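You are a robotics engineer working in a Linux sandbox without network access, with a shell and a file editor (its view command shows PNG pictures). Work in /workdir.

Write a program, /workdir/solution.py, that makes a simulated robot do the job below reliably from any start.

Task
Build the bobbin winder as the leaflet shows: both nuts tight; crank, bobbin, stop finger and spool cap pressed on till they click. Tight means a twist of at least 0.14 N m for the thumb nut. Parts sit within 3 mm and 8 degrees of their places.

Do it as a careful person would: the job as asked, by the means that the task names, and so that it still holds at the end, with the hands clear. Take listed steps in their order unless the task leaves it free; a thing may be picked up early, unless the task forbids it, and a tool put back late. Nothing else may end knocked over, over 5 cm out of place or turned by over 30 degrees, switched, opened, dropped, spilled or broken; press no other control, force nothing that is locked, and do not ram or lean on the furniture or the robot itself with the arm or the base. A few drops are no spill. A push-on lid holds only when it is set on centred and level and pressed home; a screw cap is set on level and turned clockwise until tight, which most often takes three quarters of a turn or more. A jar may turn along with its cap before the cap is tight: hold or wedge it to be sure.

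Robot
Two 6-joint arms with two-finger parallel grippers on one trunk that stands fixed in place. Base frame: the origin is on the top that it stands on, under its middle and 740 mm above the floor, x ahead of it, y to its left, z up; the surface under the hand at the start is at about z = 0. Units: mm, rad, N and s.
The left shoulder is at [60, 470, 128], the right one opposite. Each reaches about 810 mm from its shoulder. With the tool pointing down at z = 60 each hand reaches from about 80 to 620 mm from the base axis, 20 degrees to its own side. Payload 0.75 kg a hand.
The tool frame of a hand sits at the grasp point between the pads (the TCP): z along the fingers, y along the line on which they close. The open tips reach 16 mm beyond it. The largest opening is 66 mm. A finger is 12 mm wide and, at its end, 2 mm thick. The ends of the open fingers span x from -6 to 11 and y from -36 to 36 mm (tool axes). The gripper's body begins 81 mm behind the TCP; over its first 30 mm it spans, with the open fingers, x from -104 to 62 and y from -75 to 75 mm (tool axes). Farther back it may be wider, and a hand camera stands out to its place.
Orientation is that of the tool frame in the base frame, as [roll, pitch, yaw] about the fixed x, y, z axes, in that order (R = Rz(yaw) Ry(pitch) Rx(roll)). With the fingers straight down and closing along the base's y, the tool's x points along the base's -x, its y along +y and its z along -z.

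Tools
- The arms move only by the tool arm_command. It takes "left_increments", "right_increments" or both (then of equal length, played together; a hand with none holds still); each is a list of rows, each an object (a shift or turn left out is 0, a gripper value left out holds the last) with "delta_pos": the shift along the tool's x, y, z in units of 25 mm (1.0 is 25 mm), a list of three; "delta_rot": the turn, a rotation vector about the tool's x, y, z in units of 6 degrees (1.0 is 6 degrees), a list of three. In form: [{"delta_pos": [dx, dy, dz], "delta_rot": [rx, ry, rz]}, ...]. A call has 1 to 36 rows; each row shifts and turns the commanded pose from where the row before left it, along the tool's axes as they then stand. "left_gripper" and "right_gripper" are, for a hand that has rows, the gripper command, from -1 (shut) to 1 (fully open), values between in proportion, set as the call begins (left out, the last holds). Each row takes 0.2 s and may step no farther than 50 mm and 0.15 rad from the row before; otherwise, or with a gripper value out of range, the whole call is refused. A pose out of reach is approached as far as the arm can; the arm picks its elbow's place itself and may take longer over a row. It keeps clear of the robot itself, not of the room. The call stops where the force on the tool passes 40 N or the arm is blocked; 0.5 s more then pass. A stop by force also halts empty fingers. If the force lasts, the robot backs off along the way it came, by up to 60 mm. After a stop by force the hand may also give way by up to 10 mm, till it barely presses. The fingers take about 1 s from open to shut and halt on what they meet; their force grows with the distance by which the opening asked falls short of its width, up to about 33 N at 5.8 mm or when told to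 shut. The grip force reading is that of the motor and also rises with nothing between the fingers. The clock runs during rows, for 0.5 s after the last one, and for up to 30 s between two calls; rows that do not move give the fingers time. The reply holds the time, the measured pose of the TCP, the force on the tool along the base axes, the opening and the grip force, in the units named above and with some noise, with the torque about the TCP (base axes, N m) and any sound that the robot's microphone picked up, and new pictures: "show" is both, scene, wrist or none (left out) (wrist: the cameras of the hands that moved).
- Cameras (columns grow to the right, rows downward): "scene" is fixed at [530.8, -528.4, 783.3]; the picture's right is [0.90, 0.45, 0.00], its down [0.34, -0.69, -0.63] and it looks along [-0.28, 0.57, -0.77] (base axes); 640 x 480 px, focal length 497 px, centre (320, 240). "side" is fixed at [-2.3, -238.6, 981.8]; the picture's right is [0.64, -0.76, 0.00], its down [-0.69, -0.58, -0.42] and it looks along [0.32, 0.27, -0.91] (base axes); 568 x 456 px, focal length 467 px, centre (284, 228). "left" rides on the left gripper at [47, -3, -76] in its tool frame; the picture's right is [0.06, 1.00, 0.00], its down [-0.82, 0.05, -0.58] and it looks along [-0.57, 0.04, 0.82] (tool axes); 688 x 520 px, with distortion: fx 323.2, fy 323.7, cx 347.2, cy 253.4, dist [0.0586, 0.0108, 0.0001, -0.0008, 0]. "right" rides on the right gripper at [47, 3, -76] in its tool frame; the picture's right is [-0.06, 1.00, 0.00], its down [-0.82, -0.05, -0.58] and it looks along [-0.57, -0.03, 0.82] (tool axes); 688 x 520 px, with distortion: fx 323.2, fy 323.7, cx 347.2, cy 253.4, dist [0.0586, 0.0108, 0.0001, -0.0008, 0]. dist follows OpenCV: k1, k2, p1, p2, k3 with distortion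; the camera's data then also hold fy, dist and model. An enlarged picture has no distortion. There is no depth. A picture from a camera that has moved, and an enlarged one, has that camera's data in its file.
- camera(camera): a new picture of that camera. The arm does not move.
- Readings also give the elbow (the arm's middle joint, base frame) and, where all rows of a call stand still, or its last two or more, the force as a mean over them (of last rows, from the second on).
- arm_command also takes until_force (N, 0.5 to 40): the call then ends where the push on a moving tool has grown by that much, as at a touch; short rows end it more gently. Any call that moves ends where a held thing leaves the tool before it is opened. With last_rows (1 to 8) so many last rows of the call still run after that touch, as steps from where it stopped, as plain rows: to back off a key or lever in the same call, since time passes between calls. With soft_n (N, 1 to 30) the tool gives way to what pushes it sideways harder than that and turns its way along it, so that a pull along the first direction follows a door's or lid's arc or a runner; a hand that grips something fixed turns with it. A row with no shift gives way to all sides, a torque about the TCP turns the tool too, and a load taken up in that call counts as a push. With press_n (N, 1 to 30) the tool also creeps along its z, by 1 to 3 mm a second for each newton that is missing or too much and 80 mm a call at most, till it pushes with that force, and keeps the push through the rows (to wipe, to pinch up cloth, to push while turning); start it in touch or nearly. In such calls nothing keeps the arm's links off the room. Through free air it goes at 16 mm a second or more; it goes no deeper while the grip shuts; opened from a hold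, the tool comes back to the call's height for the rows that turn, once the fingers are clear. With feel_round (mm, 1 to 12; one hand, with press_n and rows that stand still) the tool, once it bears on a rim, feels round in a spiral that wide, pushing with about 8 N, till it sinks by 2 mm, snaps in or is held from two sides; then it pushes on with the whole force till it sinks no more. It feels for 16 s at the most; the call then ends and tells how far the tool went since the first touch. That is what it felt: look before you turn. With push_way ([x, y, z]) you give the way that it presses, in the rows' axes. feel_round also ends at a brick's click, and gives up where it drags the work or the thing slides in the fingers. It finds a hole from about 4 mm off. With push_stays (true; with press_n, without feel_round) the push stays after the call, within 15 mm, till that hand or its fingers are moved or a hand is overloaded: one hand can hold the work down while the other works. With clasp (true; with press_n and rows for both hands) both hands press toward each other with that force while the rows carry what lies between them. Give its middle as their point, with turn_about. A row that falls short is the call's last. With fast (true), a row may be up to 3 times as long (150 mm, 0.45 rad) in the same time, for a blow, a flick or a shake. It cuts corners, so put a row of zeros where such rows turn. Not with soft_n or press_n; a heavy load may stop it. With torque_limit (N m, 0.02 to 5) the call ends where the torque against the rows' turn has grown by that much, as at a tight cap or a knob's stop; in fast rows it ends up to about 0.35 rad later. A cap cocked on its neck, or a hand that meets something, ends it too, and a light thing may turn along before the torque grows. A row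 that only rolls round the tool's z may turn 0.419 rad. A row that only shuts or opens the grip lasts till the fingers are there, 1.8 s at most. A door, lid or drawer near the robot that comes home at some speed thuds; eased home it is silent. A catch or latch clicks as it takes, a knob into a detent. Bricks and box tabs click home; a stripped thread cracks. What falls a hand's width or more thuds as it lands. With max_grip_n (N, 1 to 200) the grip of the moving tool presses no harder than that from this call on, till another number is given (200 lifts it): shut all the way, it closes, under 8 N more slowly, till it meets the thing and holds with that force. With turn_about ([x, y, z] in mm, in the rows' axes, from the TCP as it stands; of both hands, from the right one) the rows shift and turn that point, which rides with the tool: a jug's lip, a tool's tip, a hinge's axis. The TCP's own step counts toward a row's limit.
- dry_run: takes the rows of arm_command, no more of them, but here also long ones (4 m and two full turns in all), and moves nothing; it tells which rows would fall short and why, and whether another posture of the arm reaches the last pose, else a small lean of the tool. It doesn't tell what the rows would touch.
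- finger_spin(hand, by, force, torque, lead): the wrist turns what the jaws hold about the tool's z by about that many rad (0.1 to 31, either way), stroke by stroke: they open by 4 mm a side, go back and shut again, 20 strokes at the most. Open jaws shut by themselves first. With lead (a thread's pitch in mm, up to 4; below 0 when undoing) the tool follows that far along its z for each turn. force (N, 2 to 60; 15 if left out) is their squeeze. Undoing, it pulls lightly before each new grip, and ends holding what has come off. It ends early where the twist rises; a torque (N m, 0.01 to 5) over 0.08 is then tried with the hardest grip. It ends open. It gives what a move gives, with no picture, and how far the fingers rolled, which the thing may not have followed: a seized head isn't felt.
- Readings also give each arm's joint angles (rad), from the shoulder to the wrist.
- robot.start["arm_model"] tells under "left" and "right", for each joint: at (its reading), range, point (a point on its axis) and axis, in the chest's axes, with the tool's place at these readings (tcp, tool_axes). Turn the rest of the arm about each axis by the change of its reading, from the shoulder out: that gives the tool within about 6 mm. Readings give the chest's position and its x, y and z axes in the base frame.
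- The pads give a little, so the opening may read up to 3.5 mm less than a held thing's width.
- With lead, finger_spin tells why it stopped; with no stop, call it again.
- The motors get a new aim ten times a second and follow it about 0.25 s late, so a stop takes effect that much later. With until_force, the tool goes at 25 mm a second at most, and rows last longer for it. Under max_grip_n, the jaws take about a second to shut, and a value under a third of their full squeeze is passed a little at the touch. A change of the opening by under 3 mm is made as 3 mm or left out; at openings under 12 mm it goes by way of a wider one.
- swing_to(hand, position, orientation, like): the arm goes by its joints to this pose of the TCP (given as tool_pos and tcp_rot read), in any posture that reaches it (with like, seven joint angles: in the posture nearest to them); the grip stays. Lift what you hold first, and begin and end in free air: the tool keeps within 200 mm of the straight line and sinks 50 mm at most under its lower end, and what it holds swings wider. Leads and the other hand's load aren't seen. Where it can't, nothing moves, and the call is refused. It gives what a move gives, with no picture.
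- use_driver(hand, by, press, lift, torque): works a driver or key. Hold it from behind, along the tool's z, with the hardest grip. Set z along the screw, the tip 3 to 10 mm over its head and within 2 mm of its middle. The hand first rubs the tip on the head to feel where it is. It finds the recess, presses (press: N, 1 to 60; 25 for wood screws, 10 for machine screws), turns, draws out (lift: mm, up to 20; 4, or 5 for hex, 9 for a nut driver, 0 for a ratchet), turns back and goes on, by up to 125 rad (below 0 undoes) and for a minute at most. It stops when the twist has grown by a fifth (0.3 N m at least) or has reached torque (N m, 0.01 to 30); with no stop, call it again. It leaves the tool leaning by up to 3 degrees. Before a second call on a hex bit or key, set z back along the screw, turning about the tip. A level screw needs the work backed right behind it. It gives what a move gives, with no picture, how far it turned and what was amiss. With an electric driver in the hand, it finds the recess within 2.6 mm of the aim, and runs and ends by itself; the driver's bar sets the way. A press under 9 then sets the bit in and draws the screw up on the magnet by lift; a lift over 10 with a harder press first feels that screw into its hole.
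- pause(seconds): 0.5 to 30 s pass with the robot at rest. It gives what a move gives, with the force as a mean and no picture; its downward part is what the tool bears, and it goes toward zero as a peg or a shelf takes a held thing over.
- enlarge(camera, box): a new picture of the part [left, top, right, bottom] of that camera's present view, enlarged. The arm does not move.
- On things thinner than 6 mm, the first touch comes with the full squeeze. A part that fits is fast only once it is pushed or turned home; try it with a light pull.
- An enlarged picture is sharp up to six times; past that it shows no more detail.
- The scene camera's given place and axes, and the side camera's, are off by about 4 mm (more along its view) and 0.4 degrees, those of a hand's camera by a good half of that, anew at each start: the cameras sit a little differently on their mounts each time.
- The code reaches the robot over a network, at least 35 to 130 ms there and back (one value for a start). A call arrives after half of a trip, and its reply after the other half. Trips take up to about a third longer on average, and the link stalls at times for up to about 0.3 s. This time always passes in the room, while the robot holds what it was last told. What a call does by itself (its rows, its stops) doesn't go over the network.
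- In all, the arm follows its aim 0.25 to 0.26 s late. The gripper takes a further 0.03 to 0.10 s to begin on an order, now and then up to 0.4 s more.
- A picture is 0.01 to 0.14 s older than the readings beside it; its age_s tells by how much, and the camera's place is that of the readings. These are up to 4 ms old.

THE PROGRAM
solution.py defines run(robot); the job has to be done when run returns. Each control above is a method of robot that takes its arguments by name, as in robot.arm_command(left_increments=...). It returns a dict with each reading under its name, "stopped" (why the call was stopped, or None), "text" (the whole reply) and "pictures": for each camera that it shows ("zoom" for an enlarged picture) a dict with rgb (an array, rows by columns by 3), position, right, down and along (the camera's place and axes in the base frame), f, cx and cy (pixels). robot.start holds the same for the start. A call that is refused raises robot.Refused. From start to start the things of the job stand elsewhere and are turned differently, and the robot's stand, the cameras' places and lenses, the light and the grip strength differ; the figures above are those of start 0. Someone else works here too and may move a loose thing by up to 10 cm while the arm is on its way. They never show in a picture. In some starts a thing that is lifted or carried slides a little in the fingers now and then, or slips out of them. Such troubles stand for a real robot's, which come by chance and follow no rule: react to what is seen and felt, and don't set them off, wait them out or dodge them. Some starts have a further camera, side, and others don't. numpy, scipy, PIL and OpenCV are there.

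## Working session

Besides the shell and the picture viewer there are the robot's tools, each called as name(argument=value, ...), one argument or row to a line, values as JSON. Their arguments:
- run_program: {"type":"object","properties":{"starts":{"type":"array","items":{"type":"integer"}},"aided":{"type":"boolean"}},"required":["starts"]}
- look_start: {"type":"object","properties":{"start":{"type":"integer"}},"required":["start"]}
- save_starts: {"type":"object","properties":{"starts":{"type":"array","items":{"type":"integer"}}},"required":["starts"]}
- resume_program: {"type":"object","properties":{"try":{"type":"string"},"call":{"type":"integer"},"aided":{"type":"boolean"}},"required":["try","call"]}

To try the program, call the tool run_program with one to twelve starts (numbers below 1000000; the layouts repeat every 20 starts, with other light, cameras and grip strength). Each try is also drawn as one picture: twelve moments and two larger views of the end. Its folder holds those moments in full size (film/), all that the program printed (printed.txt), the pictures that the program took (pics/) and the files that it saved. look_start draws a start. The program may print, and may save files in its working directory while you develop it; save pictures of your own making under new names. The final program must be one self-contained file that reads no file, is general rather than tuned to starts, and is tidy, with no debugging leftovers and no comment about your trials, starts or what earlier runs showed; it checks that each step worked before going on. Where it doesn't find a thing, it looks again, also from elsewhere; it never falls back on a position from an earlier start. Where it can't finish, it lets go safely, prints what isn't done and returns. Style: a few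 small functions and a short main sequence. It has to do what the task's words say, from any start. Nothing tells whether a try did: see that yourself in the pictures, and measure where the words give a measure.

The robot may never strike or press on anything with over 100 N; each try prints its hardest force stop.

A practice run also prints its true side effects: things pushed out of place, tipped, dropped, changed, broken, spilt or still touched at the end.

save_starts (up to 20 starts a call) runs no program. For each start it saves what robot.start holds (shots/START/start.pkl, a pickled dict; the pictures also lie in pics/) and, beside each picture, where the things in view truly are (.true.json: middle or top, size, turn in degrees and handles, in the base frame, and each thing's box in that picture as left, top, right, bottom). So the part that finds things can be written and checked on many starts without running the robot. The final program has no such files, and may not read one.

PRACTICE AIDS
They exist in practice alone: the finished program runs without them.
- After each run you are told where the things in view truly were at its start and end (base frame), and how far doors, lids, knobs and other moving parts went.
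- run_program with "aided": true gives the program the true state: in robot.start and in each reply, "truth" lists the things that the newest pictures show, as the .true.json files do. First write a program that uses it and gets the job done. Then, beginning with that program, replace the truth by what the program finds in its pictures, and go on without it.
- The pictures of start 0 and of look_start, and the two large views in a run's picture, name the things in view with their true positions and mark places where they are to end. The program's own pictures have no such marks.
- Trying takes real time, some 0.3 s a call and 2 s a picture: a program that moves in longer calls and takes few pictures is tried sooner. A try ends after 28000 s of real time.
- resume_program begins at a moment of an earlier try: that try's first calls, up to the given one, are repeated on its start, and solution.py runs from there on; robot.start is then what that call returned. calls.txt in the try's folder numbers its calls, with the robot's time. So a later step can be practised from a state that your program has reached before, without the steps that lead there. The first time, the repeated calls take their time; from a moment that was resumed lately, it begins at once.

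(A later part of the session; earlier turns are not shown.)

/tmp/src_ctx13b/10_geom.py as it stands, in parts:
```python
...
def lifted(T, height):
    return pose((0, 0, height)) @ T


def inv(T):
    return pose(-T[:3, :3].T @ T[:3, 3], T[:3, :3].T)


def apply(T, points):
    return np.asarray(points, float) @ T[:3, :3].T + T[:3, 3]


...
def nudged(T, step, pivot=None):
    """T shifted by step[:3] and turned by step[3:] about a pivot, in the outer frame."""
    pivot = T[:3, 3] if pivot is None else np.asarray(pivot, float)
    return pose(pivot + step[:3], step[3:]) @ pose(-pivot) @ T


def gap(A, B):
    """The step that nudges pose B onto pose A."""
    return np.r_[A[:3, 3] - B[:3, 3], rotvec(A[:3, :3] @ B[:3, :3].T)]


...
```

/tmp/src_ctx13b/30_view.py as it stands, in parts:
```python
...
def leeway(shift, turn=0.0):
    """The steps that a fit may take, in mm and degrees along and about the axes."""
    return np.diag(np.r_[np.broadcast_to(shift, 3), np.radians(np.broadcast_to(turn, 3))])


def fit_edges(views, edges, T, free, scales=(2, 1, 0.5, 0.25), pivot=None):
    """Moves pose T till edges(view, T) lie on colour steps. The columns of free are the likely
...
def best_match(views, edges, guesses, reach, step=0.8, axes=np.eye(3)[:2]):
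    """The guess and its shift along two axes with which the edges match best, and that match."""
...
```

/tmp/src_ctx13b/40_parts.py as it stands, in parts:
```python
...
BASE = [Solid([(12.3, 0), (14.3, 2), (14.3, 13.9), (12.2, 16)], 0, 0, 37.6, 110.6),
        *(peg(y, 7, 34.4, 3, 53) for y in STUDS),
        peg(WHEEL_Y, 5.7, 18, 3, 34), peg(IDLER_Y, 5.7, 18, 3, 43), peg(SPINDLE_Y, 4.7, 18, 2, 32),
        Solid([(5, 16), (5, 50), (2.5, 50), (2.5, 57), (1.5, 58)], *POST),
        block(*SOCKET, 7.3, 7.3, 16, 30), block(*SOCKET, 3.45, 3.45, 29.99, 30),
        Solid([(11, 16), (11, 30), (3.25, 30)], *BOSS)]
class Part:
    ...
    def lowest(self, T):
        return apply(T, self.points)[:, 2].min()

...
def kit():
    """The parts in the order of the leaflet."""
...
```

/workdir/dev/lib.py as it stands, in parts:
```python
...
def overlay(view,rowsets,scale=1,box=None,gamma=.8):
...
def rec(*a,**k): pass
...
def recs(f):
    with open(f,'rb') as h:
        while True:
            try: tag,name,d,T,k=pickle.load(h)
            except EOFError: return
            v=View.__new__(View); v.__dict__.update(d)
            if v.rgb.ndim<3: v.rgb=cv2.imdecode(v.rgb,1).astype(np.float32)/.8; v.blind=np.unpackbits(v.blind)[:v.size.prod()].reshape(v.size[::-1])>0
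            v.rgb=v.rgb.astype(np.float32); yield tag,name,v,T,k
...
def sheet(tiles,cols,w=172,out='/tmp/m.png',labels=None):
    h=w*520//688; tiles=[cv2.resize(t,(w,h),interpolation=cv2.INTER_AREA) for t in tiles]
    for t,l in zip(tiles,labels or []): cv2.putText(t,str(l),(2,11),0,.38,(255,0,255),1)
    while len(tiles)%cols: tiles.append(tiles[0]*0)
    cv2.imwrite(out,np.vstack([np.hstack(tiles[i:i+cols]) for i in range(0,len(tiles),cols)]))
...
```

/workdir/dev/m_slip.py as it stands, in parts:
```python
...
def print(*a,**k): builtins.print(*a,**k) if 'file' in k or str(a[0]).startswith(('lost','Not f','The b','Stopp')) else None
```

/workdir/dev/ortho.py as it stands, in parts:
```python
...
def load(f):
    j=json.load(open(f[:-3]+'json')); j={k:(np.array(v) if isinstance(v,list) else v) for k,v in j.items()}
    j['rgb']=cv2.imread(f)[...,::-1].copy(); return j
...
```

```bash
cd /workdir; cat src/40_parts.py src/55_bench.py; cat dev/t_insp.py dev/t_insp2.py
```

```text
# ------------------------------------------------------------------ the kit, in the base's frame

PLAIN, RED, YELLOW, BLUE, DARK = 1, 2, 4, 8, 16
ROW, DECK = -14.0, 16.0  # of the row of shafts, and the height of the base's top
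STUDS, WIND = (-90.0, 52.0), 2.7
TIGHT = 0.18, 0.22  # N m: a nut has to take the first twist twice, or the second once
WHEEL_Y, IDLER_Y, SPINDLE_Y = -45.0, -1.5, 23.9
POST, SOCKET, BOSS = (22.0, 23.9), (32.0, 62.1), (18.0, 95.1)


def peg(y, collar, collar_top, radius, top):
    return Solid([(collar, 16), (collar, collar_top), (radius, collar_top), (radius, top - 1.5),
                  (radius - 1, top)], ROW, y)


BASE = [Solid([(12.3, 0), (14.3, 2), (14.3, 13.9), (12.2, 16)], 0, 0, 37.6, 110.6),
        *(peg(y, 7, 34.4, 3, 53) for y in STUDS),
        peg(WHEEL_Y, 5.7, 18, 3, 34), peg(IDLER_Y, 5.7, 18, 3, 43), peg(SPINDLE_Y, 4.7, 18, 2, 32),
        Solid([(5, 16), (5, 50), (2.5, 50), (2.5, 57), (1.5, 58)], *POST),
        block(*SOCKET, 7.3, 7.3, 16, 30), block(*SOCKET, 3.45, 3.45, 29.99, 30),
        Solid([(11, 16), (11, 30), (3.25, 30)], *BOSS)]


class Part:
    """A part of the kit. Its frame is at the foot of its hole. It ends at seat, and first meets
    its mate at the height entry. The fingers pinch it at that height, where it is that wide,
    with one of the yaws (any, if it is round). T is where it lies, if that is known, and misses
    are the places where it was gone for in vain. arm is the arm that works on it, and held its
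    pose in that hand since it was taken up."""

    def __init__(self, name, shape, paints, seat, entry, pinch, width, yaws=(), force=200, clicks=False):
        self.name, self.shape, self.paints = name, shape, paints
        self.seat, self.entry, self.pinch, self.width = upright(*seat), entry, pinch, width
        self.yaws, self.force, self.clicks = yaws, force, clicks
        self.points, self.lead = cloud(shape, 4), entry - seat[2]
        self.top = seat[2] + self.points[:, 2].max()
        self.stands_alone = name not in ("thread guide", "spool pin")
        self.T = self.last = self.rest = self.arm = self.hold = self.held = self.plan = None
        self.touched = self.fallen = self.free = self.fitted = False
        self.moves = self.setbacks = 0
        self.misses = []

    def place(self, T):
        self.T = T

    def lose(self, near):
        """It is not where it was. Its rest may have been moved with it, unless that was tried."""
        if self.rest and self.last is not None and norm(near - self.last) < 15:
            self.rest = None
        if self.rest:
            self.rest.place(None)
        self.T, self.last = None, near

    @property
    def face(self):
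        """The opening and the height with which the fingertips bear on its top."""
        (_, before), (radius, z) = self.shape[0].profile[-2:]
        return (0, self.top - self.seat[2, 3]) if z > before else (2 * radius + 3, before)

    def lowest(self, T):
        return apply(T, self.points)[:, 2].min()

    def grounded(self, T):
        """T, shifted so that the part rests on the table at the origin."""
        return pose((*-T[:2, 3], -self.lowest(T))) @ T

    def reversed(self, T):
        """The pose in which it takes the same room as at T, but upside down."""
        return T @ pose((0, 0, self.points[:, 2].max()), (np.pi, 0, 0))

    @property
    def lying(self):
        return int(tilt_of(self.T) > 0.8)


class Rest:
    """A stand for parts, each at a distance x from its middle and a height z."""

    paints, touched, misses = PLAIN | RED | YELLOW | DARK, False, ()

    def __init__(self, name, shape, *loads):
        self.name, self.shape, self.loads, self.T = name, shape, loads, None
        for part, _, _ in loads:
            part.rest = self

    def laden(self):
        return self.shape + [solid for part, x, z in self.loads if part.rest
                             for solid in shifted(part.shape, x, z)]

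    def place(self, T):
        self.T = T
        for part, x, z in self.loads:
            if part.rest:
                part.T = T if T is None else T @ pose((x, 0, z))


def middle_of(shape, T):
    return apply(T, cloud(shape)).mean(0)


def missed(thing, place):
    return sum(norm(place - miss) < 20 for miss in thing.misses)


def turned(*profile):
    return [Solid(profile)]


def holes(z, *places):
    return [Solid([(radius, z - 0.01), (radius, z)], x) for x, radius in places]


ALONG, ACROSS = (0, np.pi), (np.pi / 2, -np.pi / 2)
WHEEL = turned((27, 0), (27, 11.4), (26.5, 11.9), (7, 11.9), (7, 39), (6, 40), (4, 40), (4, 47), (3, 48))
WHEEL += holes(11.95, (0, 21), (0, 23))
HUB = turned((14.6, 0.1), (14.6, 1.6), (14.1, 2.1), (11, 2.1), (11, 12.5), (10, 14), (3.28, 14))
HUB += holes(0.1, (0, 4.2))
TYRE = turned((15.9, 0.2), (15.9, 8.4), (15.3, 9), (12, 9), (11, 8))
SPINDLE = turned((9.05, 0.1), (9.05, 13.8), (4, 13.8), (4, 31.5), (3.5, 32), (2.87, 32), (2.87, 43.8), (1.7, 45))
PLATE = [block(0, 0, 85, 13.9, 0, 8), *holes(8, (71, 3.8), (26, 7.8), (-17.5, 3.8), (-42.9, 4.8), (-71, 3.8))]
NUT = turned((6.8, 0.7), (6.8, 4.8), (10.95, 4.8), (10.95, 12.4), (10.35, 13), (3.3, 13)) + holes(0.7, (0, 3.7))
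BOBBIN = turned((10.35, 0.2), (10.35, 1.8), (9.25, 2.6), (9.25, 9.2), (10.35, 10), (10.35, 11.5), (9.85, 12),
                (4.1, 12), (2.85, 10.8))
CRANK = [*turned((8.97, 0.5), (8.97, 11.5), (4.26, 11.5)), block(24, 0, 16, 4.6, 0.8, 6.6),
         Solid([(4, 6.6), (7.1, 12.5), (7.1, 25.5), (4.4, 29)], 33.1)]
STOP = [*turned((7, 0.3), (7, 10.5), (6.5, 11), (2.73, 11)), block(15, 0, 8.7, 2.86, 0.4, 8.6)]
EYE = [(5.3 + 1.1 * np.sin(angle), -1.1 * np.cos(angle)) for angle in np.arange(12) * np.pi / 6]
GUIDE = [block(0, 0, 3.04, 3.04, 0, 35.5), Solid(EYE, frame=pose((0, 0, 41), (0, -np.pi / 2, 0)))]
PIN = turned((2, 0), (3, 1), (3, 80.5), (2, 82))
FELT = turned((17, 0), (17, 4), (3.6, 4))
SPOOL = turned((15, 0), (15, 2), (14, 2), (14, 50), (15, 50), (15, 52), (4.3, 52), (3.4, 51))
CAP = turned((16, 0.4), (16, 2.5), (9.6, 2.5), (9.6, 11.5), (9.1, 12), (3.25, 12)) + holes(0.4, (0, 3.7))
PIN_REST = [block(0, 0, 75.3, 22, 0, 8), block(0, 0, 7.7, 7.7, 8, 22), Solid([(9, 8), (9, 22)], 52.3),
            Solid([(7, 8), (7, 18), (2.55, 18), (2.55, 26.5)], -52.3)]
PLATE_REST = [block(-55, 0, 6, 25, 0, 12), block(55, 0, 6, 25, 0, 12), block(0, 0, 49, 6, 0, 4)]
# How far some parts can lean and shift on their mates.
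PLAY = [(GUIDE, 0.06, 0.8), (PIN, 0.036, 0.8), (TYRE, 0.27, 1.6)]


def kit():
    """The parts in the order of the leaflet."""
    right = -np.pi / 2
    return [Part("drive wheel", WHEEL, RED | PLAIN | YELLOW, (ROW, WHEEL_Y, 18), 34, 27, 14),
            Part("idler hub", HUB, YELLOW, (ROW, IDLER_Y, 18), 43, 12, 22),
            Part("rubber tyre", TYRE, DARK | PLAIN, (ROW, IDLER_Y, 20.6), 32, 7.5, 32, force=4),
            Part("spindle", SPINDLE, PLAIN, (ROW, SPINDLE_Y, 18), 32, 8, 18),
            Part("bridge plate", PLATE, PLAIN, (ROW, -19, 34.4, right), 58, 4, 28, ALONG),
            *(Part("thumb nut", NUT, YELLOW, (ROW, y, 42.4), 53, 10, 22) for y in STUDS),
            Part("bobbin", BOBBIN, PLAIN | DARK, (ROW, SPINDLE_Y, 50), 63, 5.5, 21, clicks=True),
            Part("crank", CRANK, DARK | PLAIN | RED | YELLOW, (ROW, WHEEL_Y, 58, right), 66, 7, 18, ALONG, clicks=True),
            Part("stop finger", STOP, BLUE, (*POST, 50, np.pi), 58, 7, 14, ALONG, clicks=True),
            Part("thread guide", GUIDE, YELLOW | PLAIN, (*SOCKET, 16, right), 30, 27, 6, ACROSS),
            Part("spool pin", PIN, PLAIN, (*BOSS, 16), 30, 55, 6),
            Part("felt pad", FELT, RED, (*BOSS, 30), 98, 2, 34, force=4),
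            Part("thread spool", SPOOL, BLUE | PLAIN | DARK, (*BOSS, 34), 98, 41, 30),
            Part("spool cap", CAP, YELLOW, (*BOSS, 87), 98, 10, 19.2, clicks=True)]

# ------------------------------------------------------------------ keeping clear of things

FIXTURES = [Solid([(51, 0), (51, 48), (47, 48), (47, 65), (34, 65), (34, 85)]), block(0, 0, 28, 28, 0, 105),
            *(Solid([(28, 0), (28, z + 20)], 24 - 0.3 * z) for z in range(100, 520, 20)),
            *(Solid([(108, 0), (108, 22), (72, 22), (72, 90), (45, 90), (45, 500)], 60, y)
              for y in (470, -470))]
LEAFLET = [block(89 + z / 4, 0, 89 - z / 4, 212, 0, z + 14) for z in range(0, 266, 14)]
# Layers of the gripper's body: back, front, half width, place along the tool, points across.
BODY = [(42, 68, 14, -64, 4), (-28, 40, 75, -78, 12), (-28, 40, 75, -108, 3), (-110, -28, 26, -95, 10),
        (-110, 38, 26, -138, 3), (-38, 38, 38, -180, 2), (-38, 38, 38, -230, 2)]
CELL, GRID_FROM, GRID_SIZE = 2, np.array([-300, -800]), (600, 800)


def hand_cloud(width):
    """Points on the fingers and on the underside of the gripper's body."""
    z = np.r_[16:-22:-3, -22:-81:-8]
    far, near, inner, outer = (np.interp(-z, (-16, 22, 48), ends) for ends in
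                               ((-2, -16, -30), (8, 16, 33), (0, 4, 5), (3, 19, 26)))
    finger = np.vstack([np.c_[x, y + width / 2, z] for x in np.linspace(far, near, 4) for y in (inner, outer)])
    body = [(x, y, z) for back, front, half, z, count in BODY
            for x in np.linspace(back, front, count) for y in np.linspace(-half, half, 2 * count)]
    return np.vstack([finger, finger * (1, -1, 1), body])


class Relief:
    """How high things stand on the table, each widened by a margin, which may be negative."""

    def __init__(self, things, margin):
        patches = []
        for shape, T in things:
            for solid in shape:
                for span in zip(solid.profile, solid.profile[1:]):
                    points = apply(T, cloud([solid._replace(profile=span)], 4 + 30 * (solid.hx > 30)))
                    cells = ((points[:, 1::-1] - GRID_FROM[::-1]) / CELL).round().astype(np.int32)
                    patches.append((points[:, 2].max(), cv2.convexHull(cells)))
        grid = np.zeros(GRID_SIZE, np.float32)
        for top, hull in sorted(patches, key=lambda patch: patch[0]):
            cv2.fillConvexPoly(grid, hull, float(top))
        disc = cv2.getStructuringElement(cv2.MORPH_ELLIPSE, (2 * int(abs(margin) / CELL) + 1,) * 2)
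        self.grid = (cv2.erode if margin < 0 else cv2.dilate)(grid, disc)

    def depth(self, points):
        """How far the points would have to rise to be clear."""
        cells = np.clip(((points[:, :2] - GRID_FROM) / CELL).round(), 0, np.subtract(GRID_SIZE, 1))
        return (self.grid[tuple(cells.astype(int).T)] - points[:, 2]).max()


def within_reach(arm, T):
    """T, shifted toward or away from the shoulder where the arm could not get there."""
    wrist = apply(T, (0, 0, -200)) - arm.shoulder
    out = norm(wrist[:2])
    limits = min(0.95 * wrist[2], 260), np.sqrt(max(598 ** 2 - wrist[2] ** 2, 0))
    return pose(np.r_[wrist[:2] * (np.clip(out, *limits) / out - 1), 0]) @ T


def route(arm, stops, relief, points, headroom):
    """Poses along straight lines through the stops, raised over what stands in the way."""
    path = [arm.q]
    for T in stops:
        path += arm.line(path[-1], T, 12)
    poses = [arm.chain(q)[0] for q in path]
    level = np.array([T[2, 3] for T in poses])
    need = level + [max(relief.depth(apply(T, points)) + headroom, 0) for T in poses]
    need = np.where(need > level, need, 0)
    need = np.maximum(level, np.maximum(need, np.maximum(np.r_[need[1:], 0], np.r_[0, need[:-1]])))
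    need = np.minimum(np.maximum.accumulate(need), np.maximum.accumulate(need[::-1])[::-1])
    return path, [pose((0, 0, rise)) @ T for T, rise in zip(poses, need - level)], need.max()


def best_route(arm, T, things, points):
    """The lowest route to T, straight or by the middle of the arm's side, with all the margin it can have."""
    vias = [pose((250, 230 * arm.sign, 76), turn[:3, :3]) for turn in (arm.hand, T)]
    vias = [via for via in vias if arm.posture(via) is not None]
    for margin in (12, 6, 0):
        relief = Relief(things, margin)
        ways = [route(arm, [T], relief, points, 14)]
        if ways[0][2] > max(T[2, 3], arm.hand[2, 3], 190) + 10:
            ways += [route(arm, [via, T], relief, points, 14) for via in vias]
        seeds, poses, top = min(ways, key=lambda way: way[2])
        if top < max(T[2, 3] + 50, arm.hand[2, 3] + 50, 300):
            return seeds, poses
    raise Trouble("no way there")


def travel(arm, T, things, load=np.zeros((0, 3)), **options):
    """Takes the hand to T, over or round the things. load holds points in the hand's frame."""
    seeds, poses = best_route(arm, T, things, np.vstack([hand_cloud(arm.width), load]))
    poses = [arm.hand] + [within_reach(arm, raised) for raised in poses] + [T]
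    seeds = [seeds[0]] + seeds + [seeds[-1]]
    steps = [gap(b, a) for a, b in zip(poses, poses[1:])]
    clock = np.r_[0, np.cumsum([max(norm(s[:3]) / 25, norm(s[3:]) / 0.12, 1e-6) for s in steps])]
    path = []
    for tick in np.linspace(0, clock[-1], int(clock[-1]) + 2)[1:]:
        k = min(np.searchsorted(clock, tick), len(steps)) - 1
        share = (tick - clock[k]) / (clock[k + 1] - clock[k])
        path.append(arm.solve(nudged(poses[k], share * steps[k]), seeds[k]))
    arm.follow(path, **options)
exec(open('dev/lib.py').read())
K=kit(); P={p.name:p for p in K}
files=sorted(f for f in _g.glob('runs/0[3-9]*/rec.pkl') if int(f[5:8])>=38)[int(sys.argv[1])::2]
PLAY={'thread guide':(0.06,7),'spool pin':(0.036,7),'rubber tyre':(0.27,4.5)}
out=[]
for f in files:
    for i,(tag,name,view,old,k) in enumerate(recs(f)):
        if tag!='insp' or name not in PLAY: continue
        part=P[name]; seat=k['seat']; base=seat@inv(part.seat)
        others=[(BASE[1:],base)]+[(o.shape,base@o.seat) for o in K[:K.index(part)]]
        edges=lambda view,T:view.edges(part.shape,T,0.4,others)
        free=leeway((0.5,0.5,2),(1,1,4*bool(part.yaws)))
        t0=time.time()
        guesses=[lifted(seat,z) for z in np.arange(-1,part.lead+2,0.7)]
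        g0,s0=best_match([view],edges,guesses,0.8)
        f0=fit_edges([view],edges,g0,free,(1,0.5,0.25,0.12))
        t1=time.time()
        most,z=PLAY[name]
        leans=lambda T:[nudged(T,np.r_[0,0,0,x,y,0],apply(T,(0,0,z))) for x,y in product(np.linspace(-most,most,7),repeat=2)]
        g1,s1=best_match([view],edges,leans(g0)+leans(seat),0.8+0.8*(name=='rubber tyre'))
        f1=fit_edges([view],edges,g1,free,(1,0.5,0.25,0.12))
        f2=fit_edges([view],edges,g1,leeway((0.5,0.5,2),(1+12*most,1+12*most,4*bool(part.yaws))),(1,0.5,0.25,0.12))
        fin=lambda fit:best_match([view],edges,[fit.T],0,0.3)[1]
        out.append((f,i,name,[(gap(ft.T,seat),s,ft.share,fin(ft)) for ft,s in((f0,s0),(f1,s1),(f2,s1))],time.time()-t1))
pickle.dump(out,open(f'/tmp/insp{sys.argv[1]}.pkl','wb'))
import pickle,numpy as np
np.set_printoptions(precision=1,suppress=True,linewidth=220)
D=np.array([1,1,1,57.3,57.3,57.3])
L=pickle.load(open('/tmp/insp0.pkl','rb'))+pickle.load(open('/tmp/insp1.pkl','rb'))
for name in('thread guide','spool pin','rubber tyre'):
    R=[x for x in L if x[2]==name]
    print(name,len(R),'time %.2f'%np.mean([x[4] for x in R]))
    for j in range(3): print('  ',j,np.sort([round((x[3][j][1]+x[3][j][2])*100) for x in R])[:14],'z',np.percentile([x[3][j][0][2] for x in R],[5,25,50,75,90,95]))
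    R.sort(key=lambda x:x[3][2][1]+x[3][2][2])
    for x in R[{'thread guide':slice(4,9),'spool pin':slice(0),'rubber tyre':slice(6)}[name]]: print('   ',x[0][5:-8],x[1],*['| %s %.2f %.2f'%((g*D)[2:],s,sh) for g,s,sh,fi in x[3]])
```

```bash
cd /workdir; export OMP_NUM_THREADS=1; cat dev/lib.py | head -40; cat > dev/t_insp.py <<'E'
exec(open('dev/lib.py').read())
K=kit(); P={p.name:p for p in K}
files=sorted(f for f in _g.glob('runs/0[3-9]*/rec.pkl') if int(f[5:8])>=38)[int(sys.argv[1])::2]
PL={'thread guide':(0.06,0.8),'spool pin':(0.036,0.8),'rubber tyre':(0.27,1.6)}
out=[]
for f in files:
    for i,(tag,name,view,old,k) in enumerate(recs(f)):
        if tag!='insp' or name not in PL: continue
        part=P[name]; seat=k['seat']; base=seat@inv(part.seat)
        others=[(BASE[1:],base)]+[(o.shape,base@o.seat) for o in K[:K.index(part)]]
        edges=lambda view,T:view.edges(part.shape,T,0.4,others)
        free=leeway((0.5,0.5,2),(1,1,4*bool(part.yaws)))
        t0=time.time()
        guesses=[lifted(seat,z) for z in np.arange(-1,part.lead+2,0.7)]
        g0,s0=best_match([view],edges,guesses,0.8)
        f0=fit_edges([view],edges,g0,free,(1,0.5,0.25,0.12))
        t1=time.time()
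        most,sh=PL[name]
        leans=lambda T:[nudged(T,np.r_[0,0,0,x,y,0],apply(T,(0,0,6))) for x,y in product(np.linspace(-most,most,7),repeat=2)]
        g1,s1=best_match([view],edges,leans(g0)+leans(seat),sh)
        f1=fit_edges([view],edges,g1,free,(1,0.5,0.25,0.12))
        f2=fit_edges([view],edges,g1,leeway((0.5,0.5,2),(1+12*most,1+12*most,4*bool(part.yaws))),(1,0.5,0.25,0.12))
        fin=lambda fit:best_match([view],edges,[fit.T],0,0.3)[1]
        out.append((f,i,name,[(gap(ft.T,seat),s,ft.share,fin(ft),part.lowest(ft.T)-part.lowest(seat)) for ft,s in((f0,s0),(f1,s1),(f2,s1))],time.time()-t1))
pickle.dump(out,open(f'/tmp/insp{sys.argv[1]}.pkl','wb'))
E
cat > dev/t_insp2.py <<'E'
import pickle,numpy as np
np.set_printoptions(precision=1,suppress=True,linewidth=220)
D=np.array([1,1,1,57.3,57.3,57.3])
L=pickle.load(open('/tmp/insp0.pkl','rb'))+pickle.load(open('/tmp/insp1.pkl','rb'))
for name in('thread guide','spool pin','rubber tyre'):
    R=[x for x in L if x[2]==name]
    print(name,len(R),'time %.2f'%np.mean([x[4] for x in R]))
    for j in range(3): print('  ',j,np.sort([round((x[3][j][1]+x[3][j][2])*100) for x in R])[:22],'low',np.sort([x[3][j][4] for x in R])[:8])
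    R.sort(key=lambda x:x[3][2][1]+x[3][2][2])
    for x in R[:{'thread guide':14,'spool pin':5,'rubber tyre':12}[name]]: print('   ',x[0][5:-8],x[1],*['| %s %.2f %.2f %.2f lo %.1f'%((g*D)[2:5],s,sh,fi,lo) for g,s,sh,fi,lo in x[3]])
E
(time python3 -W ignore dev/t_insp.py 0) & python3 -W ignore dev/t_insp.py 1; wait; python3 dev/t_insp2.py
```

```text
import glob as _g, sys, pickle, os, time
for _f in sorted(_g.glob('/workdir/src/*.py')): exec(compile(open(_f).read(),_f,'exec'))
np.set_printoptions(precision=2, suppress=True, linewidth=200)
DEG=np.array([1,1,1,57.3,57.3,57.3])
def overlay(view,rowsets,scale=1,box=None,gamma=.8):
    im=(255*np.clip(view.rgb/190,0,1)**gamma).astype(np.uint8)[...,::-1].copy()
    im[view.blind,0]=np.minimum(im[view.blind,0].astype(int)+50,255)
    o=np.zeros(2)
    if box is not None: im=im[max(box[1],0):box[3],max(box[0],0):box[2]]; o=np.maximum(box[:2],0)
    im=cv2.resize(im,None,fx=scale,fy=scale,interpolation=cv2.INTER_CUBIC)
    for rows,col in zip(rowsets,[(255,0,255),(0,255,255),(255,255,0),(0,0,255)]*9):
        for p in view.pixels(rows[:,:3]): cv2.circle(im,tuple((((p-o+.5)*scale-.5)*16).astype(int)),11,col,-1,cv2.LINE_AA,4)
    return im

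def log(*a): print(*a)
def rec(*a,**k): pass
def save(*a,**k): pass
JL=[]; SIGHTS=[]
def recs(f):
    with open(f,'rb') as h:
        while True:
            try: tag,name,d,T,k=pickle.load(h)
            except EOFError: return
            v=View.__new__(View); v.__dict__.update(d)
            if v.rgb.ndim<3: v.rgb=cv2.imdecode(v.rgb,1).astype(np.float32)/.8; v.blind=np.unpackbits(v.blind)[:v.size.prod()].reshape(v.size[::-1])>0
            v.rgb=v.rgb.astype(np.float32); yield tag,name,v,T,k
TRUTH=pickle.load(open('/workdir/dev/truth20.pkl','rb'))
def load_cp(path):
    class U(pickle.Unpickler):
        def find_class(s,m,n): return globals()[n] if m=='devmod' else super().find_class(m,n)
    b=U(open(path,'rb')).load()[0]
    for p,new in zip(b.parts,kit()): p.__dict__.update({k:v for k,v in new.__dict__.items() if k not in('T','fitted','moves','rest')})
    for r,sh in zip(b.rests,(PLATE_REST,PIN_REST)): r.shape=sh
    for a in b.arms: a.spin=np.sign(a.axes[5]@a.tool[:3,2]); a.adrift=False
    return b
def sheet(tiles,cols,w=172,out='/tmp/m.png',labels=None):
    h=w*520//688; tiles=[cv2.resize(t,(w,h),interpolation=cv2.INTER_AREA) for t in tiles]
    for t,l in zip(tiles,labels or []): cv2.putText(t,str(l),(2,11),0,.38,(255,0,255),1)
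    while len(tiles)%cols: tiles.append(tiles[0]*0)
    cv2.imwrite(out,np.vstack([np.hstack(tiles[i:i+cols]) for i in range(0,len(tiles),cols)]))
thread guide 123 time 1.59
   0 [ 47  61  71  75  79  80  93  96  96  98  99 102 102 105 108 109 118 120 122 123 123 124] low [-3.3 -2.4 -1.8 -1.7 -1.5 -1.5 -1.3 -0.8]
   1 [ 66  69  78  78  81  90  97 100 109 111 112 113 115 116 120 127 127 128 128 129 129 129] low [-3.  -1.8 -1.6 -1.4 -1.3 -1.2 -0.9 -0.8]
   2 [ 67  68  78  80  81  88  93  99 109 110 112 112 116 117 121 127 127 128 128 129 129 129] low [-3.1 -1.7 -1.4 -1.3 -1.3 -1.  -0.8 -0.7]
    039_start82 88 | [-2.3 -2.3  1. ] 0.10 0.50 0.25 lo -2.4 | [ 3.5  4.1 -6.6] 0.18 0.48 0.24 lo 3.0 | [ 3.6  4.  -6.7] 0.18 0.49 0.25 lo 3.1
    039_start80 251 | [ 6.9 -1.3  1.3] 0.02 0.45 0.01 lo 6.8 | [ 9.6 -5.7 -1.5] 0.13 0.56 0.23 lo 9.3 | [ 8.8 -5.6 -0.5] 0.13 0.55 0.20 lo 8.6
    064_start206 930 | [14.5 -0.2  0.6] 0.26 0.45 0.26 lo 14.5 | [16.6 -0.7 -2.9] 0.30 0.48 0.32 lo 16.4 | [15.2 -0.7  1.8] 0.30 0.48 0.36 lo 15.1
    064_start203 223 | [10.9  0.3  1.6] 0.24 0.56 0.34 lo 10.8 | [14.  -0.2 -2.6] 0.25 0.53 0.31 lo 13.9 | [15.1 -0.2 -3.9] 0.25 0.55 0.26 lo 15.0
    041_start86 99 | [-1.8  0.8  0.7] 0.18 0.57 0.30 lo -1.8 | [-2.8  0.6 -3. ] 0.24 0.57 0.28 lo -3.0 | [-3.   0.5 -2.7] 0.24 0.57 0.28 lo -3.1
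    039_start83 191 | [3.9 1.  1.4] 0.18 0.61 0.17 lo 3.8 | [ 1.6  1.7 -2.9] 0.26 0.63 0.29 lo 1.4 | [ 1.4  1.8 -2.7] 0.26 0.62 0.29 lo 1.2
    041_start83 157 | [ 0.7 -0.4  0.7] 0.24 0.69 0.30 lo 0.6 | [-1.7 -0.9 -1.1] 0.24 0.73 0.33 lo -1.8 | [ 1.  -0.9 -0.7] 0.24 0.69 0.29 lo 0.9
    064_start200 399 | [12.1 -0.2  1.6] 0.47 0.58 0.35 lo 12.0 | [11.4 -0.5  1.7] 0.49 0.51 0.46 lo 11.3 | [10.6 -1.1  1.7] 0.49 0.51 0.34 lo 10.5
    064_start200 398 | [13.3 -0.3  0.1] 0.49 0.60 0.36 lo 13.3 | [13.2 -0.4  0. ] 0.49 0.60 0.36 lo 13.2 | [12.8 -0.7  0.1] 0.49 0.60 0.36 lo 12.8
    064_start200 397 | [14.5 -0.6 -0.7] 0.41 0.57 0.32 lo 14.5 | [12.6 -0.6  1.8] 0.51 0.60 0.36 lo 12.5 | [12.2 -0.8  1.7] 0.51 0.59 0.36 lo 12.1
    064_start200 396 | [ 6.  -0.3  0.5] 0.38 0.64 0.38 lo 6.0 | [ 6.1 -1.3  0.6] 0.47 0.65 0.37 lo 6.0 | [ 5.8 -1.5  0.6] 0.47 0.65 0.38 lo 5.7
    064_start200 395 | [ 6.6 -0.8  0.2] 0.38 0.58 0.42 lo 6.5 | [ 9.3 -1.   2. ] 0.49 0.65 0.42 lo 9.1 | [ 9.2 -1.   2. ] 0.49 0.63 0.42 lo 9.1
    064_start200 393 | [9.6 0.3 1.1] 0.39 0.61 0.37 lo 9.5 | [ 9.4 -1.   1.8] 0.49 0.66 0.41 lo 9.3 | [ 9.3 -1.2  1.8] 0.49 0.67 0.41 lo 9.2
    064_start200 394 | [10.9 -1.   1.2] 0.42 0.66 0.42 lo 10.8 | [14.1 -1.8  1.5] 0.47 0.68 0.41 lo 13.9 | [14.6 -1.5  1.5] 0.47 0.70 0.55 lo 14.4
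spool pin 151 time 1.28
   0 [ 30  33  43  44  46  46  47  50  50  52  52  53  53  63  79 119 127 129 130 134 148 148] low [-1.4 -1.4 -0.8 -0.5 -0.4 -0.3 -0.1 -0.1]
   1 [ 47  53  53  54  63  65  66  69  76  77  79  80  82  88  96 129 135 152 154 154 155 156] low [-1.7 -1.5 -1.1 -1.1 -1.  -0.9 -0.8 -0.5]
   2 [ 47  54  54  54  63  65  67  72  76  77  81  81  82  87  97 129 135 152 154 154 155 156] low [-1.8 -1.6 -0.9 -0.9 -0.7 -0.7 -0.5 -0.4]
    041_start87 163 | [14.8 -0.1 -0.5] 0.09 0.25 0.10 lo 14.8 | [14.3 -1.2 -2. ] 0.18 0.29 0.17 lo 14.2 | [13.7 -1.3 -1.7] 0.18 0.29 0.18 lo 13.6
    041_start86 119 | [-1.4  0.2  0.4] 0.00 0.30 0.00 lo -1.4 | [-0.4 -1.6 -2. ] 0.13 0.41 0.14 lo -0.5 | [-0.4 -1.6 -2. ] 0.13 0.41 0.14 lo -0.5
    064_start202 123 | [13.5  0.1  0.6] 0.10 0.34 0.15 lo 13.5 | [13.3 -1.7 -1.5] 0.17 0.36 0.16 lo 13.2 | [13.4 -1.6 -1.5] 0.17 0.36 0.16 lo 13.3
    064_start201 313 | [-0.1 -0.   0.7] 0.00 0.46 0.00 lo -0.1 | [-1.  -2.4 -1.6] 0.00 0.54 0.00 lo -1.1 | [-1.6 -2.7 -1.6] 0.00 0.54 0.00 lo -1.6
    064_start203 258 | [13.6  0.9 -0.3] 0.10 0.33 0.14 lo 13.7 | [-0.9 -1.7 -2.6] 0.20 0.43 0.22 lo -1.0 | [-0.9 -1.7 -2.6] 0.20 0.43 0.22 lo -0.9
rubber tyre 174 time 1.28
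   0 [ 71 103 104 105 107 108 117 123 123 126 130 130 130 130 131 131 131 132 132 133 133 133] low [-20.6 -20.5  -5.7  -2.7   0.7   0.8   0.8   0.8]
   1 [ 96 105 106 118 121 138 142 143 144 145 147 147 147 149 150 152 152 152 153 153 154 154] low [-22.1 -20.6  -7.9  -6.   -0.7   0.7   0.8   0.8]
   2 [ 93  97 106 111 121 143 144 146 147 148 148 149 150 153 153 153 154 154 154 154 155 155] low [-21.3 -19.2  -7.8  -5.9   0.7   0.8   0.8   0.8]
    039_start83 59 | [-20.1   1.8  -0.8] 0.59 0.74 0.80 lo -20.6 | [-15.1 -15.   14.4] 0.60 0.46 0.42 lo -20.6 | [-14.5 -14.5  10.8] 0.60 0.33 0.27 lo -19.2
    041_start81 45 | [-5.2  0.9  1.5] 0.36 0.35 0.25 lo -5.7 | [ -1.2 -16.   -7.1] 0.55 0.41 0.28 lo -6.0 | [ -0.7 -15.2 -11.2] 0.55 0.42 0.30 lo -5.9
    064_start205 42 | [ 6.4  1.8 -0.3] 0.65 0.39 0.22 lo 5.9 | [ 7.7 -3.8  0.4] 0.65 0.40 0.23 lo 6.7 | [ 7.9 -3.   1.1] 0.65 0.41 0.26 lo 7.1
    064_start203 59 | [-20.5  -0.5   0.3] 0.51 0.88 0.91 lo -20.5 | [-16.3 -15.2  15.7] 0.65 0.54 0.41 lo -22.1 | [-15.8 -16.1  14. ] 0.65 0.47 0.64 lo -21.3
    064_start201 47 | [-2.7 -0.1 -0.2] 0.53 0.53 0.25 lo -2.7 | [-4.4  9.4 -8.7] 0.59 0.62 0.40 lo -7.9 | [-4.7  9.1 -7.3] 0.59 0.62 0.40 lo -7.8
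    063_start163 51 | [ 8.   0.7 -0.3] 0.61 0.42 0.27 lo 7.8 | [ 5.3 -8.5  1.8] 0.69 0.73 0.59 lo 3.1 | [ 5.3 -8.3  2.1] 0.69 0.73 0.59 lo 3.1
    051_start103 45 | [ 5.8  0.7 -0.5] 0.62 0.47 0.34 lo 5.5 | [ 5.2 -7.7  2.1] 0.70 0.73 0.60 lo 3.1 | [ 5.1 -7.3  2.5] 0.70 0.74 0.61 lo 3.1
    058_start123 48 | [ 7.9  0.9 -0.4] 0.61 0.56 0.26 lo 7.6 | [ 5.4 -8.4  1.9] 0.71 0.74 0.55 lo 3.2 | [ 5.4 -8.1  2.3] 0.71 0.75 0.55 lo 3.2
    041_start84 57 | [ 3.2 -5.1  1.4] 0.66 0.75 0.62 lo 1.8 | [ 3.5 -5.7  1.3] 0.72 0.76 0.64 lo 1.9 | [ 3.5 -5.7  1.5] 0.72 0.76 0.64 lo 1.9
    058_start122 46 | [ 2.8 -3.9  1.2] 0.68 0.77 0.61 lo 1.8 | [ 3.  -4.6  1. ] 0.70 0.77 0.65 lo 1.8 | [ 3.  -4.5  1.2] 0.70 0.78 0.65 lo 1.8
    058_start125 40 | [ 5.5 -0.2 -0. ] 0.63 0.61 0.33 lo 5.5 | [ 6.5 15.4 -4.2] 0.73 0.74 0.55 lo 2.2 | [ 6.5 15.5 -3.6] 0.73 0.75 0.58 lo 2.2
    061_start152 44 | [ 6.4 -0.1 -0.7] 0.66 0.41 0.29 lo 6.2 | [  6.9 -16.1  -0. ] 0.74 0.76 0.65 lo 2.5 | [  6.9 -16.2  -0. ] 0.74 0.76 0.65 lo 2.5
real	8m48.754s
user	8m24.676s
sys	0m15.772s
```

```bash
cd /workdir; export OMP_NUM_THREADS=1; cat > /tmp/v1.py <<'E'
exec(open('dev/lib.py').read())
K=kit(); P={p.name:p for p in K}
tiles=[]
for f,idx in (('064_start205',42),('064_start201',47),('063_start163',51),('064_start200',394)):
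    for i,(tag,name,view,T,k) in enumerate(recs(f'runs/{f}/rec.pkl')):
        if i==idx:
            part=P[name]
            tiles.append(overlay(view,[view.edges(part.shape,T,0.8)[::2]]))
            break
sheet(tiles,2,560)
E
python3 -W ignore /tmp/v1.py; cat src/30_view.py
```

```text
# ------------------------------------------------------------------ pictures


class View:
    """A picture with its camera. Its pose T may be replaced by a better estimate."""

    def __init__(self, picture):
        rgb = picture["rgb"].astype(np.float32)
        self.rgb = rgb * np.float32(150 / max(np.percentile(rgb[::4, ::4], 90), 1))
        axes = np.stack([picture[k] for k in ("right", "down", "along")], 1)
        self.T = pose(picture["position"], Rotation.from_matrix(axes).as_matrix())
        self.f = np.array([picture["f"], picture.get("fy", picture["f"])])
        self.centre = np.array([picture["cx"], picture["cy"]]) - 0.5
        self.dist = np.array(picture.get("dist", np.zeros(5)), float)
        self.size = np.array(rgb.shape[1::-1])
        self.blind, self.grains = np.zeros(rgb.shape[:2], bool), {}

    @property
    def eye(self):
        return self.T[:3, 3]

    def pixels(self, points):
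        local = apply(inv(self.T), points)
        u = np.clip(local[..., :2] / np.maximum(local[..., 2:], 1e-3), -3, 3)
        r2 = (u * u).sum(-1, keepdims=True)
        k1, k2, p1, p2 = self.dist[:4]
        skew = r2 * (p2, p1) + 2 * u * (u @ (p2, p1))[..., None]
        return self.centre + self.f * (u * (1 + k1 * r2 + k2 * r2 * r2) + skew)

    def rays(self, pixels):
        u = (np.asarray(pixels, float).reshape(-1, 1, 2) - self.centre) / self.f
        u = cv2.undistortPoints(u, np.eye(3), self.dist).reshape(-1, 2)
        return np.c_[u, np.ones(len(u))] @ self.T[:3, :3].T

    def on_level(self, pixels, z):
        rays = self.rays(pixels)
        return self.eye + rays * (z - self.eye[2]) / np.minimum(rays[:, 2:], -1e-3)

    def sees(self, points, margin=3):
        pixels = self.pixels(points)
        inside = ((pixels > margin) & (pixels < self.size - 1 - margin)).all(-1)
        col, row = np.moveaxis(np.clip(pixels, 0, self.size - 1).round().astype(int), -1, 0)
        return inside & ~self.blind[row, col]

    def sample(self, image, pixels):
        pixels = np.asarray(pixels, np.float32)
        return cv2.remap(image, pixels[..., 0], pixels[..., 1], cv2.INTER_LINEAR,
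                         borderMode=cv2.BORDER_REPLICATE)

    def edges(self, shape, T, spacing, others=()):
        """The edges of a shape at pose T that this picture shows, past the other shapes."""
        rows = moved(T, contour(shape, apply(inv(T), self.eye), spacing))
        rows = rows[self.sees(rows[:, :3])]
        for other, at in others:
            rows = rows[~covered(other, apply(inv(at), self.eye), apply(inv(at), rows[:, :3]))]
        return rows

    def across(self, rows):
        """The pixels of edge points, and the edge's normal at each."""
        pixels = self.pixels(rows[:, :3])
        along = unit(self.pixels(rows[:, :3] + 0.1 * rows[:, 3:]) - pixels)
        return pixels, along[:, ::-1] * (1, -1)

    def steps(self, pixels, normals, reach, blur):
        """Colour steps along each normal: their distances in pixels and their weights."""
        offsets = np.arange(-reach - 3 * blur, reach + 3 * blur, 0.5 * blur)
        lines = pixels[:, None] + offsets[:, None] * normals[:, None]
        aside = blur * normals[:, None, ::-1] * (1, -1)
        colours = sum(self.sample(self.rgb, lines + k * aside) for k in (-1, 0, 1)) / 3
        slope = 2 * norm(gaussian_filter1d(colours, 1.6, axis=1, order=1), axis=2)
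        a, b, c = slope[:, :-2], slope[:, 1:-1], slope[:, 2:]
        peak = (b > a) & (b >= c) & (b > 2)
        exact = offsets[1:-1] + peak * 0.25 * blur * (a - c) / np.minimum(a - 2 * b + c, -1e-6)
        return exact, peak * b * b / (b * b + 36) * np.sqrt(b / (slope.max(1)[:, None] + 1e-6))

    def grain(self, shrink):
        """The way that edges run in the shrunk picture, as cosine and sine of the doubled angle."""
        if shrink not in self.grains:
            rgb = cv2.resize(self.rgb, None, fx=1 / shrink, fy=1 / shrink, interpolation=cv2.INTER_AREA)
            rgb = cv2.GaussianBlur(rgb, (0, 0), 0.7)
            gx, gy = cv2.Sobel(rgb, -1, 1, 0) / 8, cv2.Sobel(rgb, -1, 0, 1) / 8
            xx, xy, yy = (gx * gx).sum(2), (gx * gy).sum(2), (gy * gy).sum(2)
            self.grains[shrink] = np.dstack([xx - yy, 2 * xy]) / (xx + yy + 16)[..., None]
        return self.grains[shrink]

    def search(self, rows, shifts, step):
        """How well the edges match for each of the shifts, which lie a step apart."""
        pixels, normals = self.across(rows)
        slope = np.stack([self.pixels(rows[:, :3] + e) - pixels for e in np.eye(3)])
        shrink = max(int(step * norm(slope[:2], axis=2).mean() / 1.5), 1)
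        found = self.sample(self.grain(shrink), (pixels + np.tensordot(shifts, slope, 1) + 0.5) / shrink - 0.5)
        ways = np.c_[normals[:, 0] ** 2 - normals[:, 1] ** 2, 2 * normals[:, 0] * normals[:, 1]]
        return (found * ways).sum(2).mean(1)


Fit = namedtuple("Fit", "T share count spread")
EVIDENCE = 60  # the most independent edge points that one picture counts for


def leeway(shift, turn=0.0):
    """The steps that a fit may take, in mm and degrees along and about the axes."""
    return np.diag(np.r_[np.broadcast_to(shift, 3), np.radians(np.broadcast_to(turn, 3))])


def fit_edges(views, edges, T, free, scales=(2, 1, 0.5, 0.25), pivot=None):
    """Moves pose T till edges(view, T) lie on colour steps. The columns of free are the likely
    steps about the pivot, and scales the search widths in mm. Gives the pose, the share and
    count of edge points that found a step, and the covariance of the step."""
    pivot = T[:3, 3] if pivot is None else pivot
    start, total, found = T, np.zeros(free.shape[1]), np.zeros(0)
    weight = np.eye(len(total))
    for scale in scales:
        terms = []
        for view in views:
            rows = edges(view, T)
            if len(rows) < 4:
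                continue
            pixels, normals = view.across(rows)
            pull = np.stack([((view.pixels(rows[:, :3] + 0.01 * e) - pixels) * normals).sum(1)
                             for e in np.eye(3)], 1) / 0.01
            slope = np.c_[pull, np.cross(rows[:, :3] - pivot, pull)] @ free
            width = max(scale * np.median(norm(pull, axis=1)), 0.7)
            offsets, strength = view.steps(pixels, normals, 3 * width, max(1, width / 4))
            terms.append((slope / width, offsets / width, strength, min(1, EVIDENCE / len(rows))))
        if not terms:
            break
        step = np.zeros(len(total))
        for _ in range(8):
            weight, drive, found = np.eye(len(total)), -total, []
            for slope, offsets, strength, worth in terms:
                match = strength * np.exp(-0.5 * (offsets - (slope @ step)[:, None]) ** 2)
                match /= match.sum(1, keepdims=True) + 0.1
                found.append(match.sum(1))
                weight = weight + worth * slope.T @ (slope * found[-1][:, None])
                drive = drive + worth * slope.T @ (match * offsets).sum(1)
            step = np.linalg.solve(weight, drive)
        total, found = total + step, np.concatenate(found)
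        T = nudged(start, free @ total, pivot)
    share = found.mean() if len(found) else 0.0
    return Fit(T, share, found.sum(), free @ np.linalg.solve(weight, free.T))


def best_match(views, edges, guesses, reach, step=0.8, axes=np.eye(3)[:2]):
    """The guess and its shift along two axes with which the edges match best, and that match."""
    span = np.arange(-reach, reach + step / 2, step)
    shifts = np.stack(np.meshgrid(span, span), -1).reshape(-1, 2) @ axes
    best = guesses[0], 0.0
    for T in guesses:
        seen = [(view, edges(view, T)) for view in views]
        scores = sum(len(rows) * view.search(rows[::len(rows) // 250 + 1], shifts, step)
                     for view, rows in seen if len(rows)) / (sum(len(rows) for _, rows in seen) + 8)
        if np.max(scores) > best[1]:
            best = pose(shifts[scores.argmax()]) @ T, scores.max()
    return best
```

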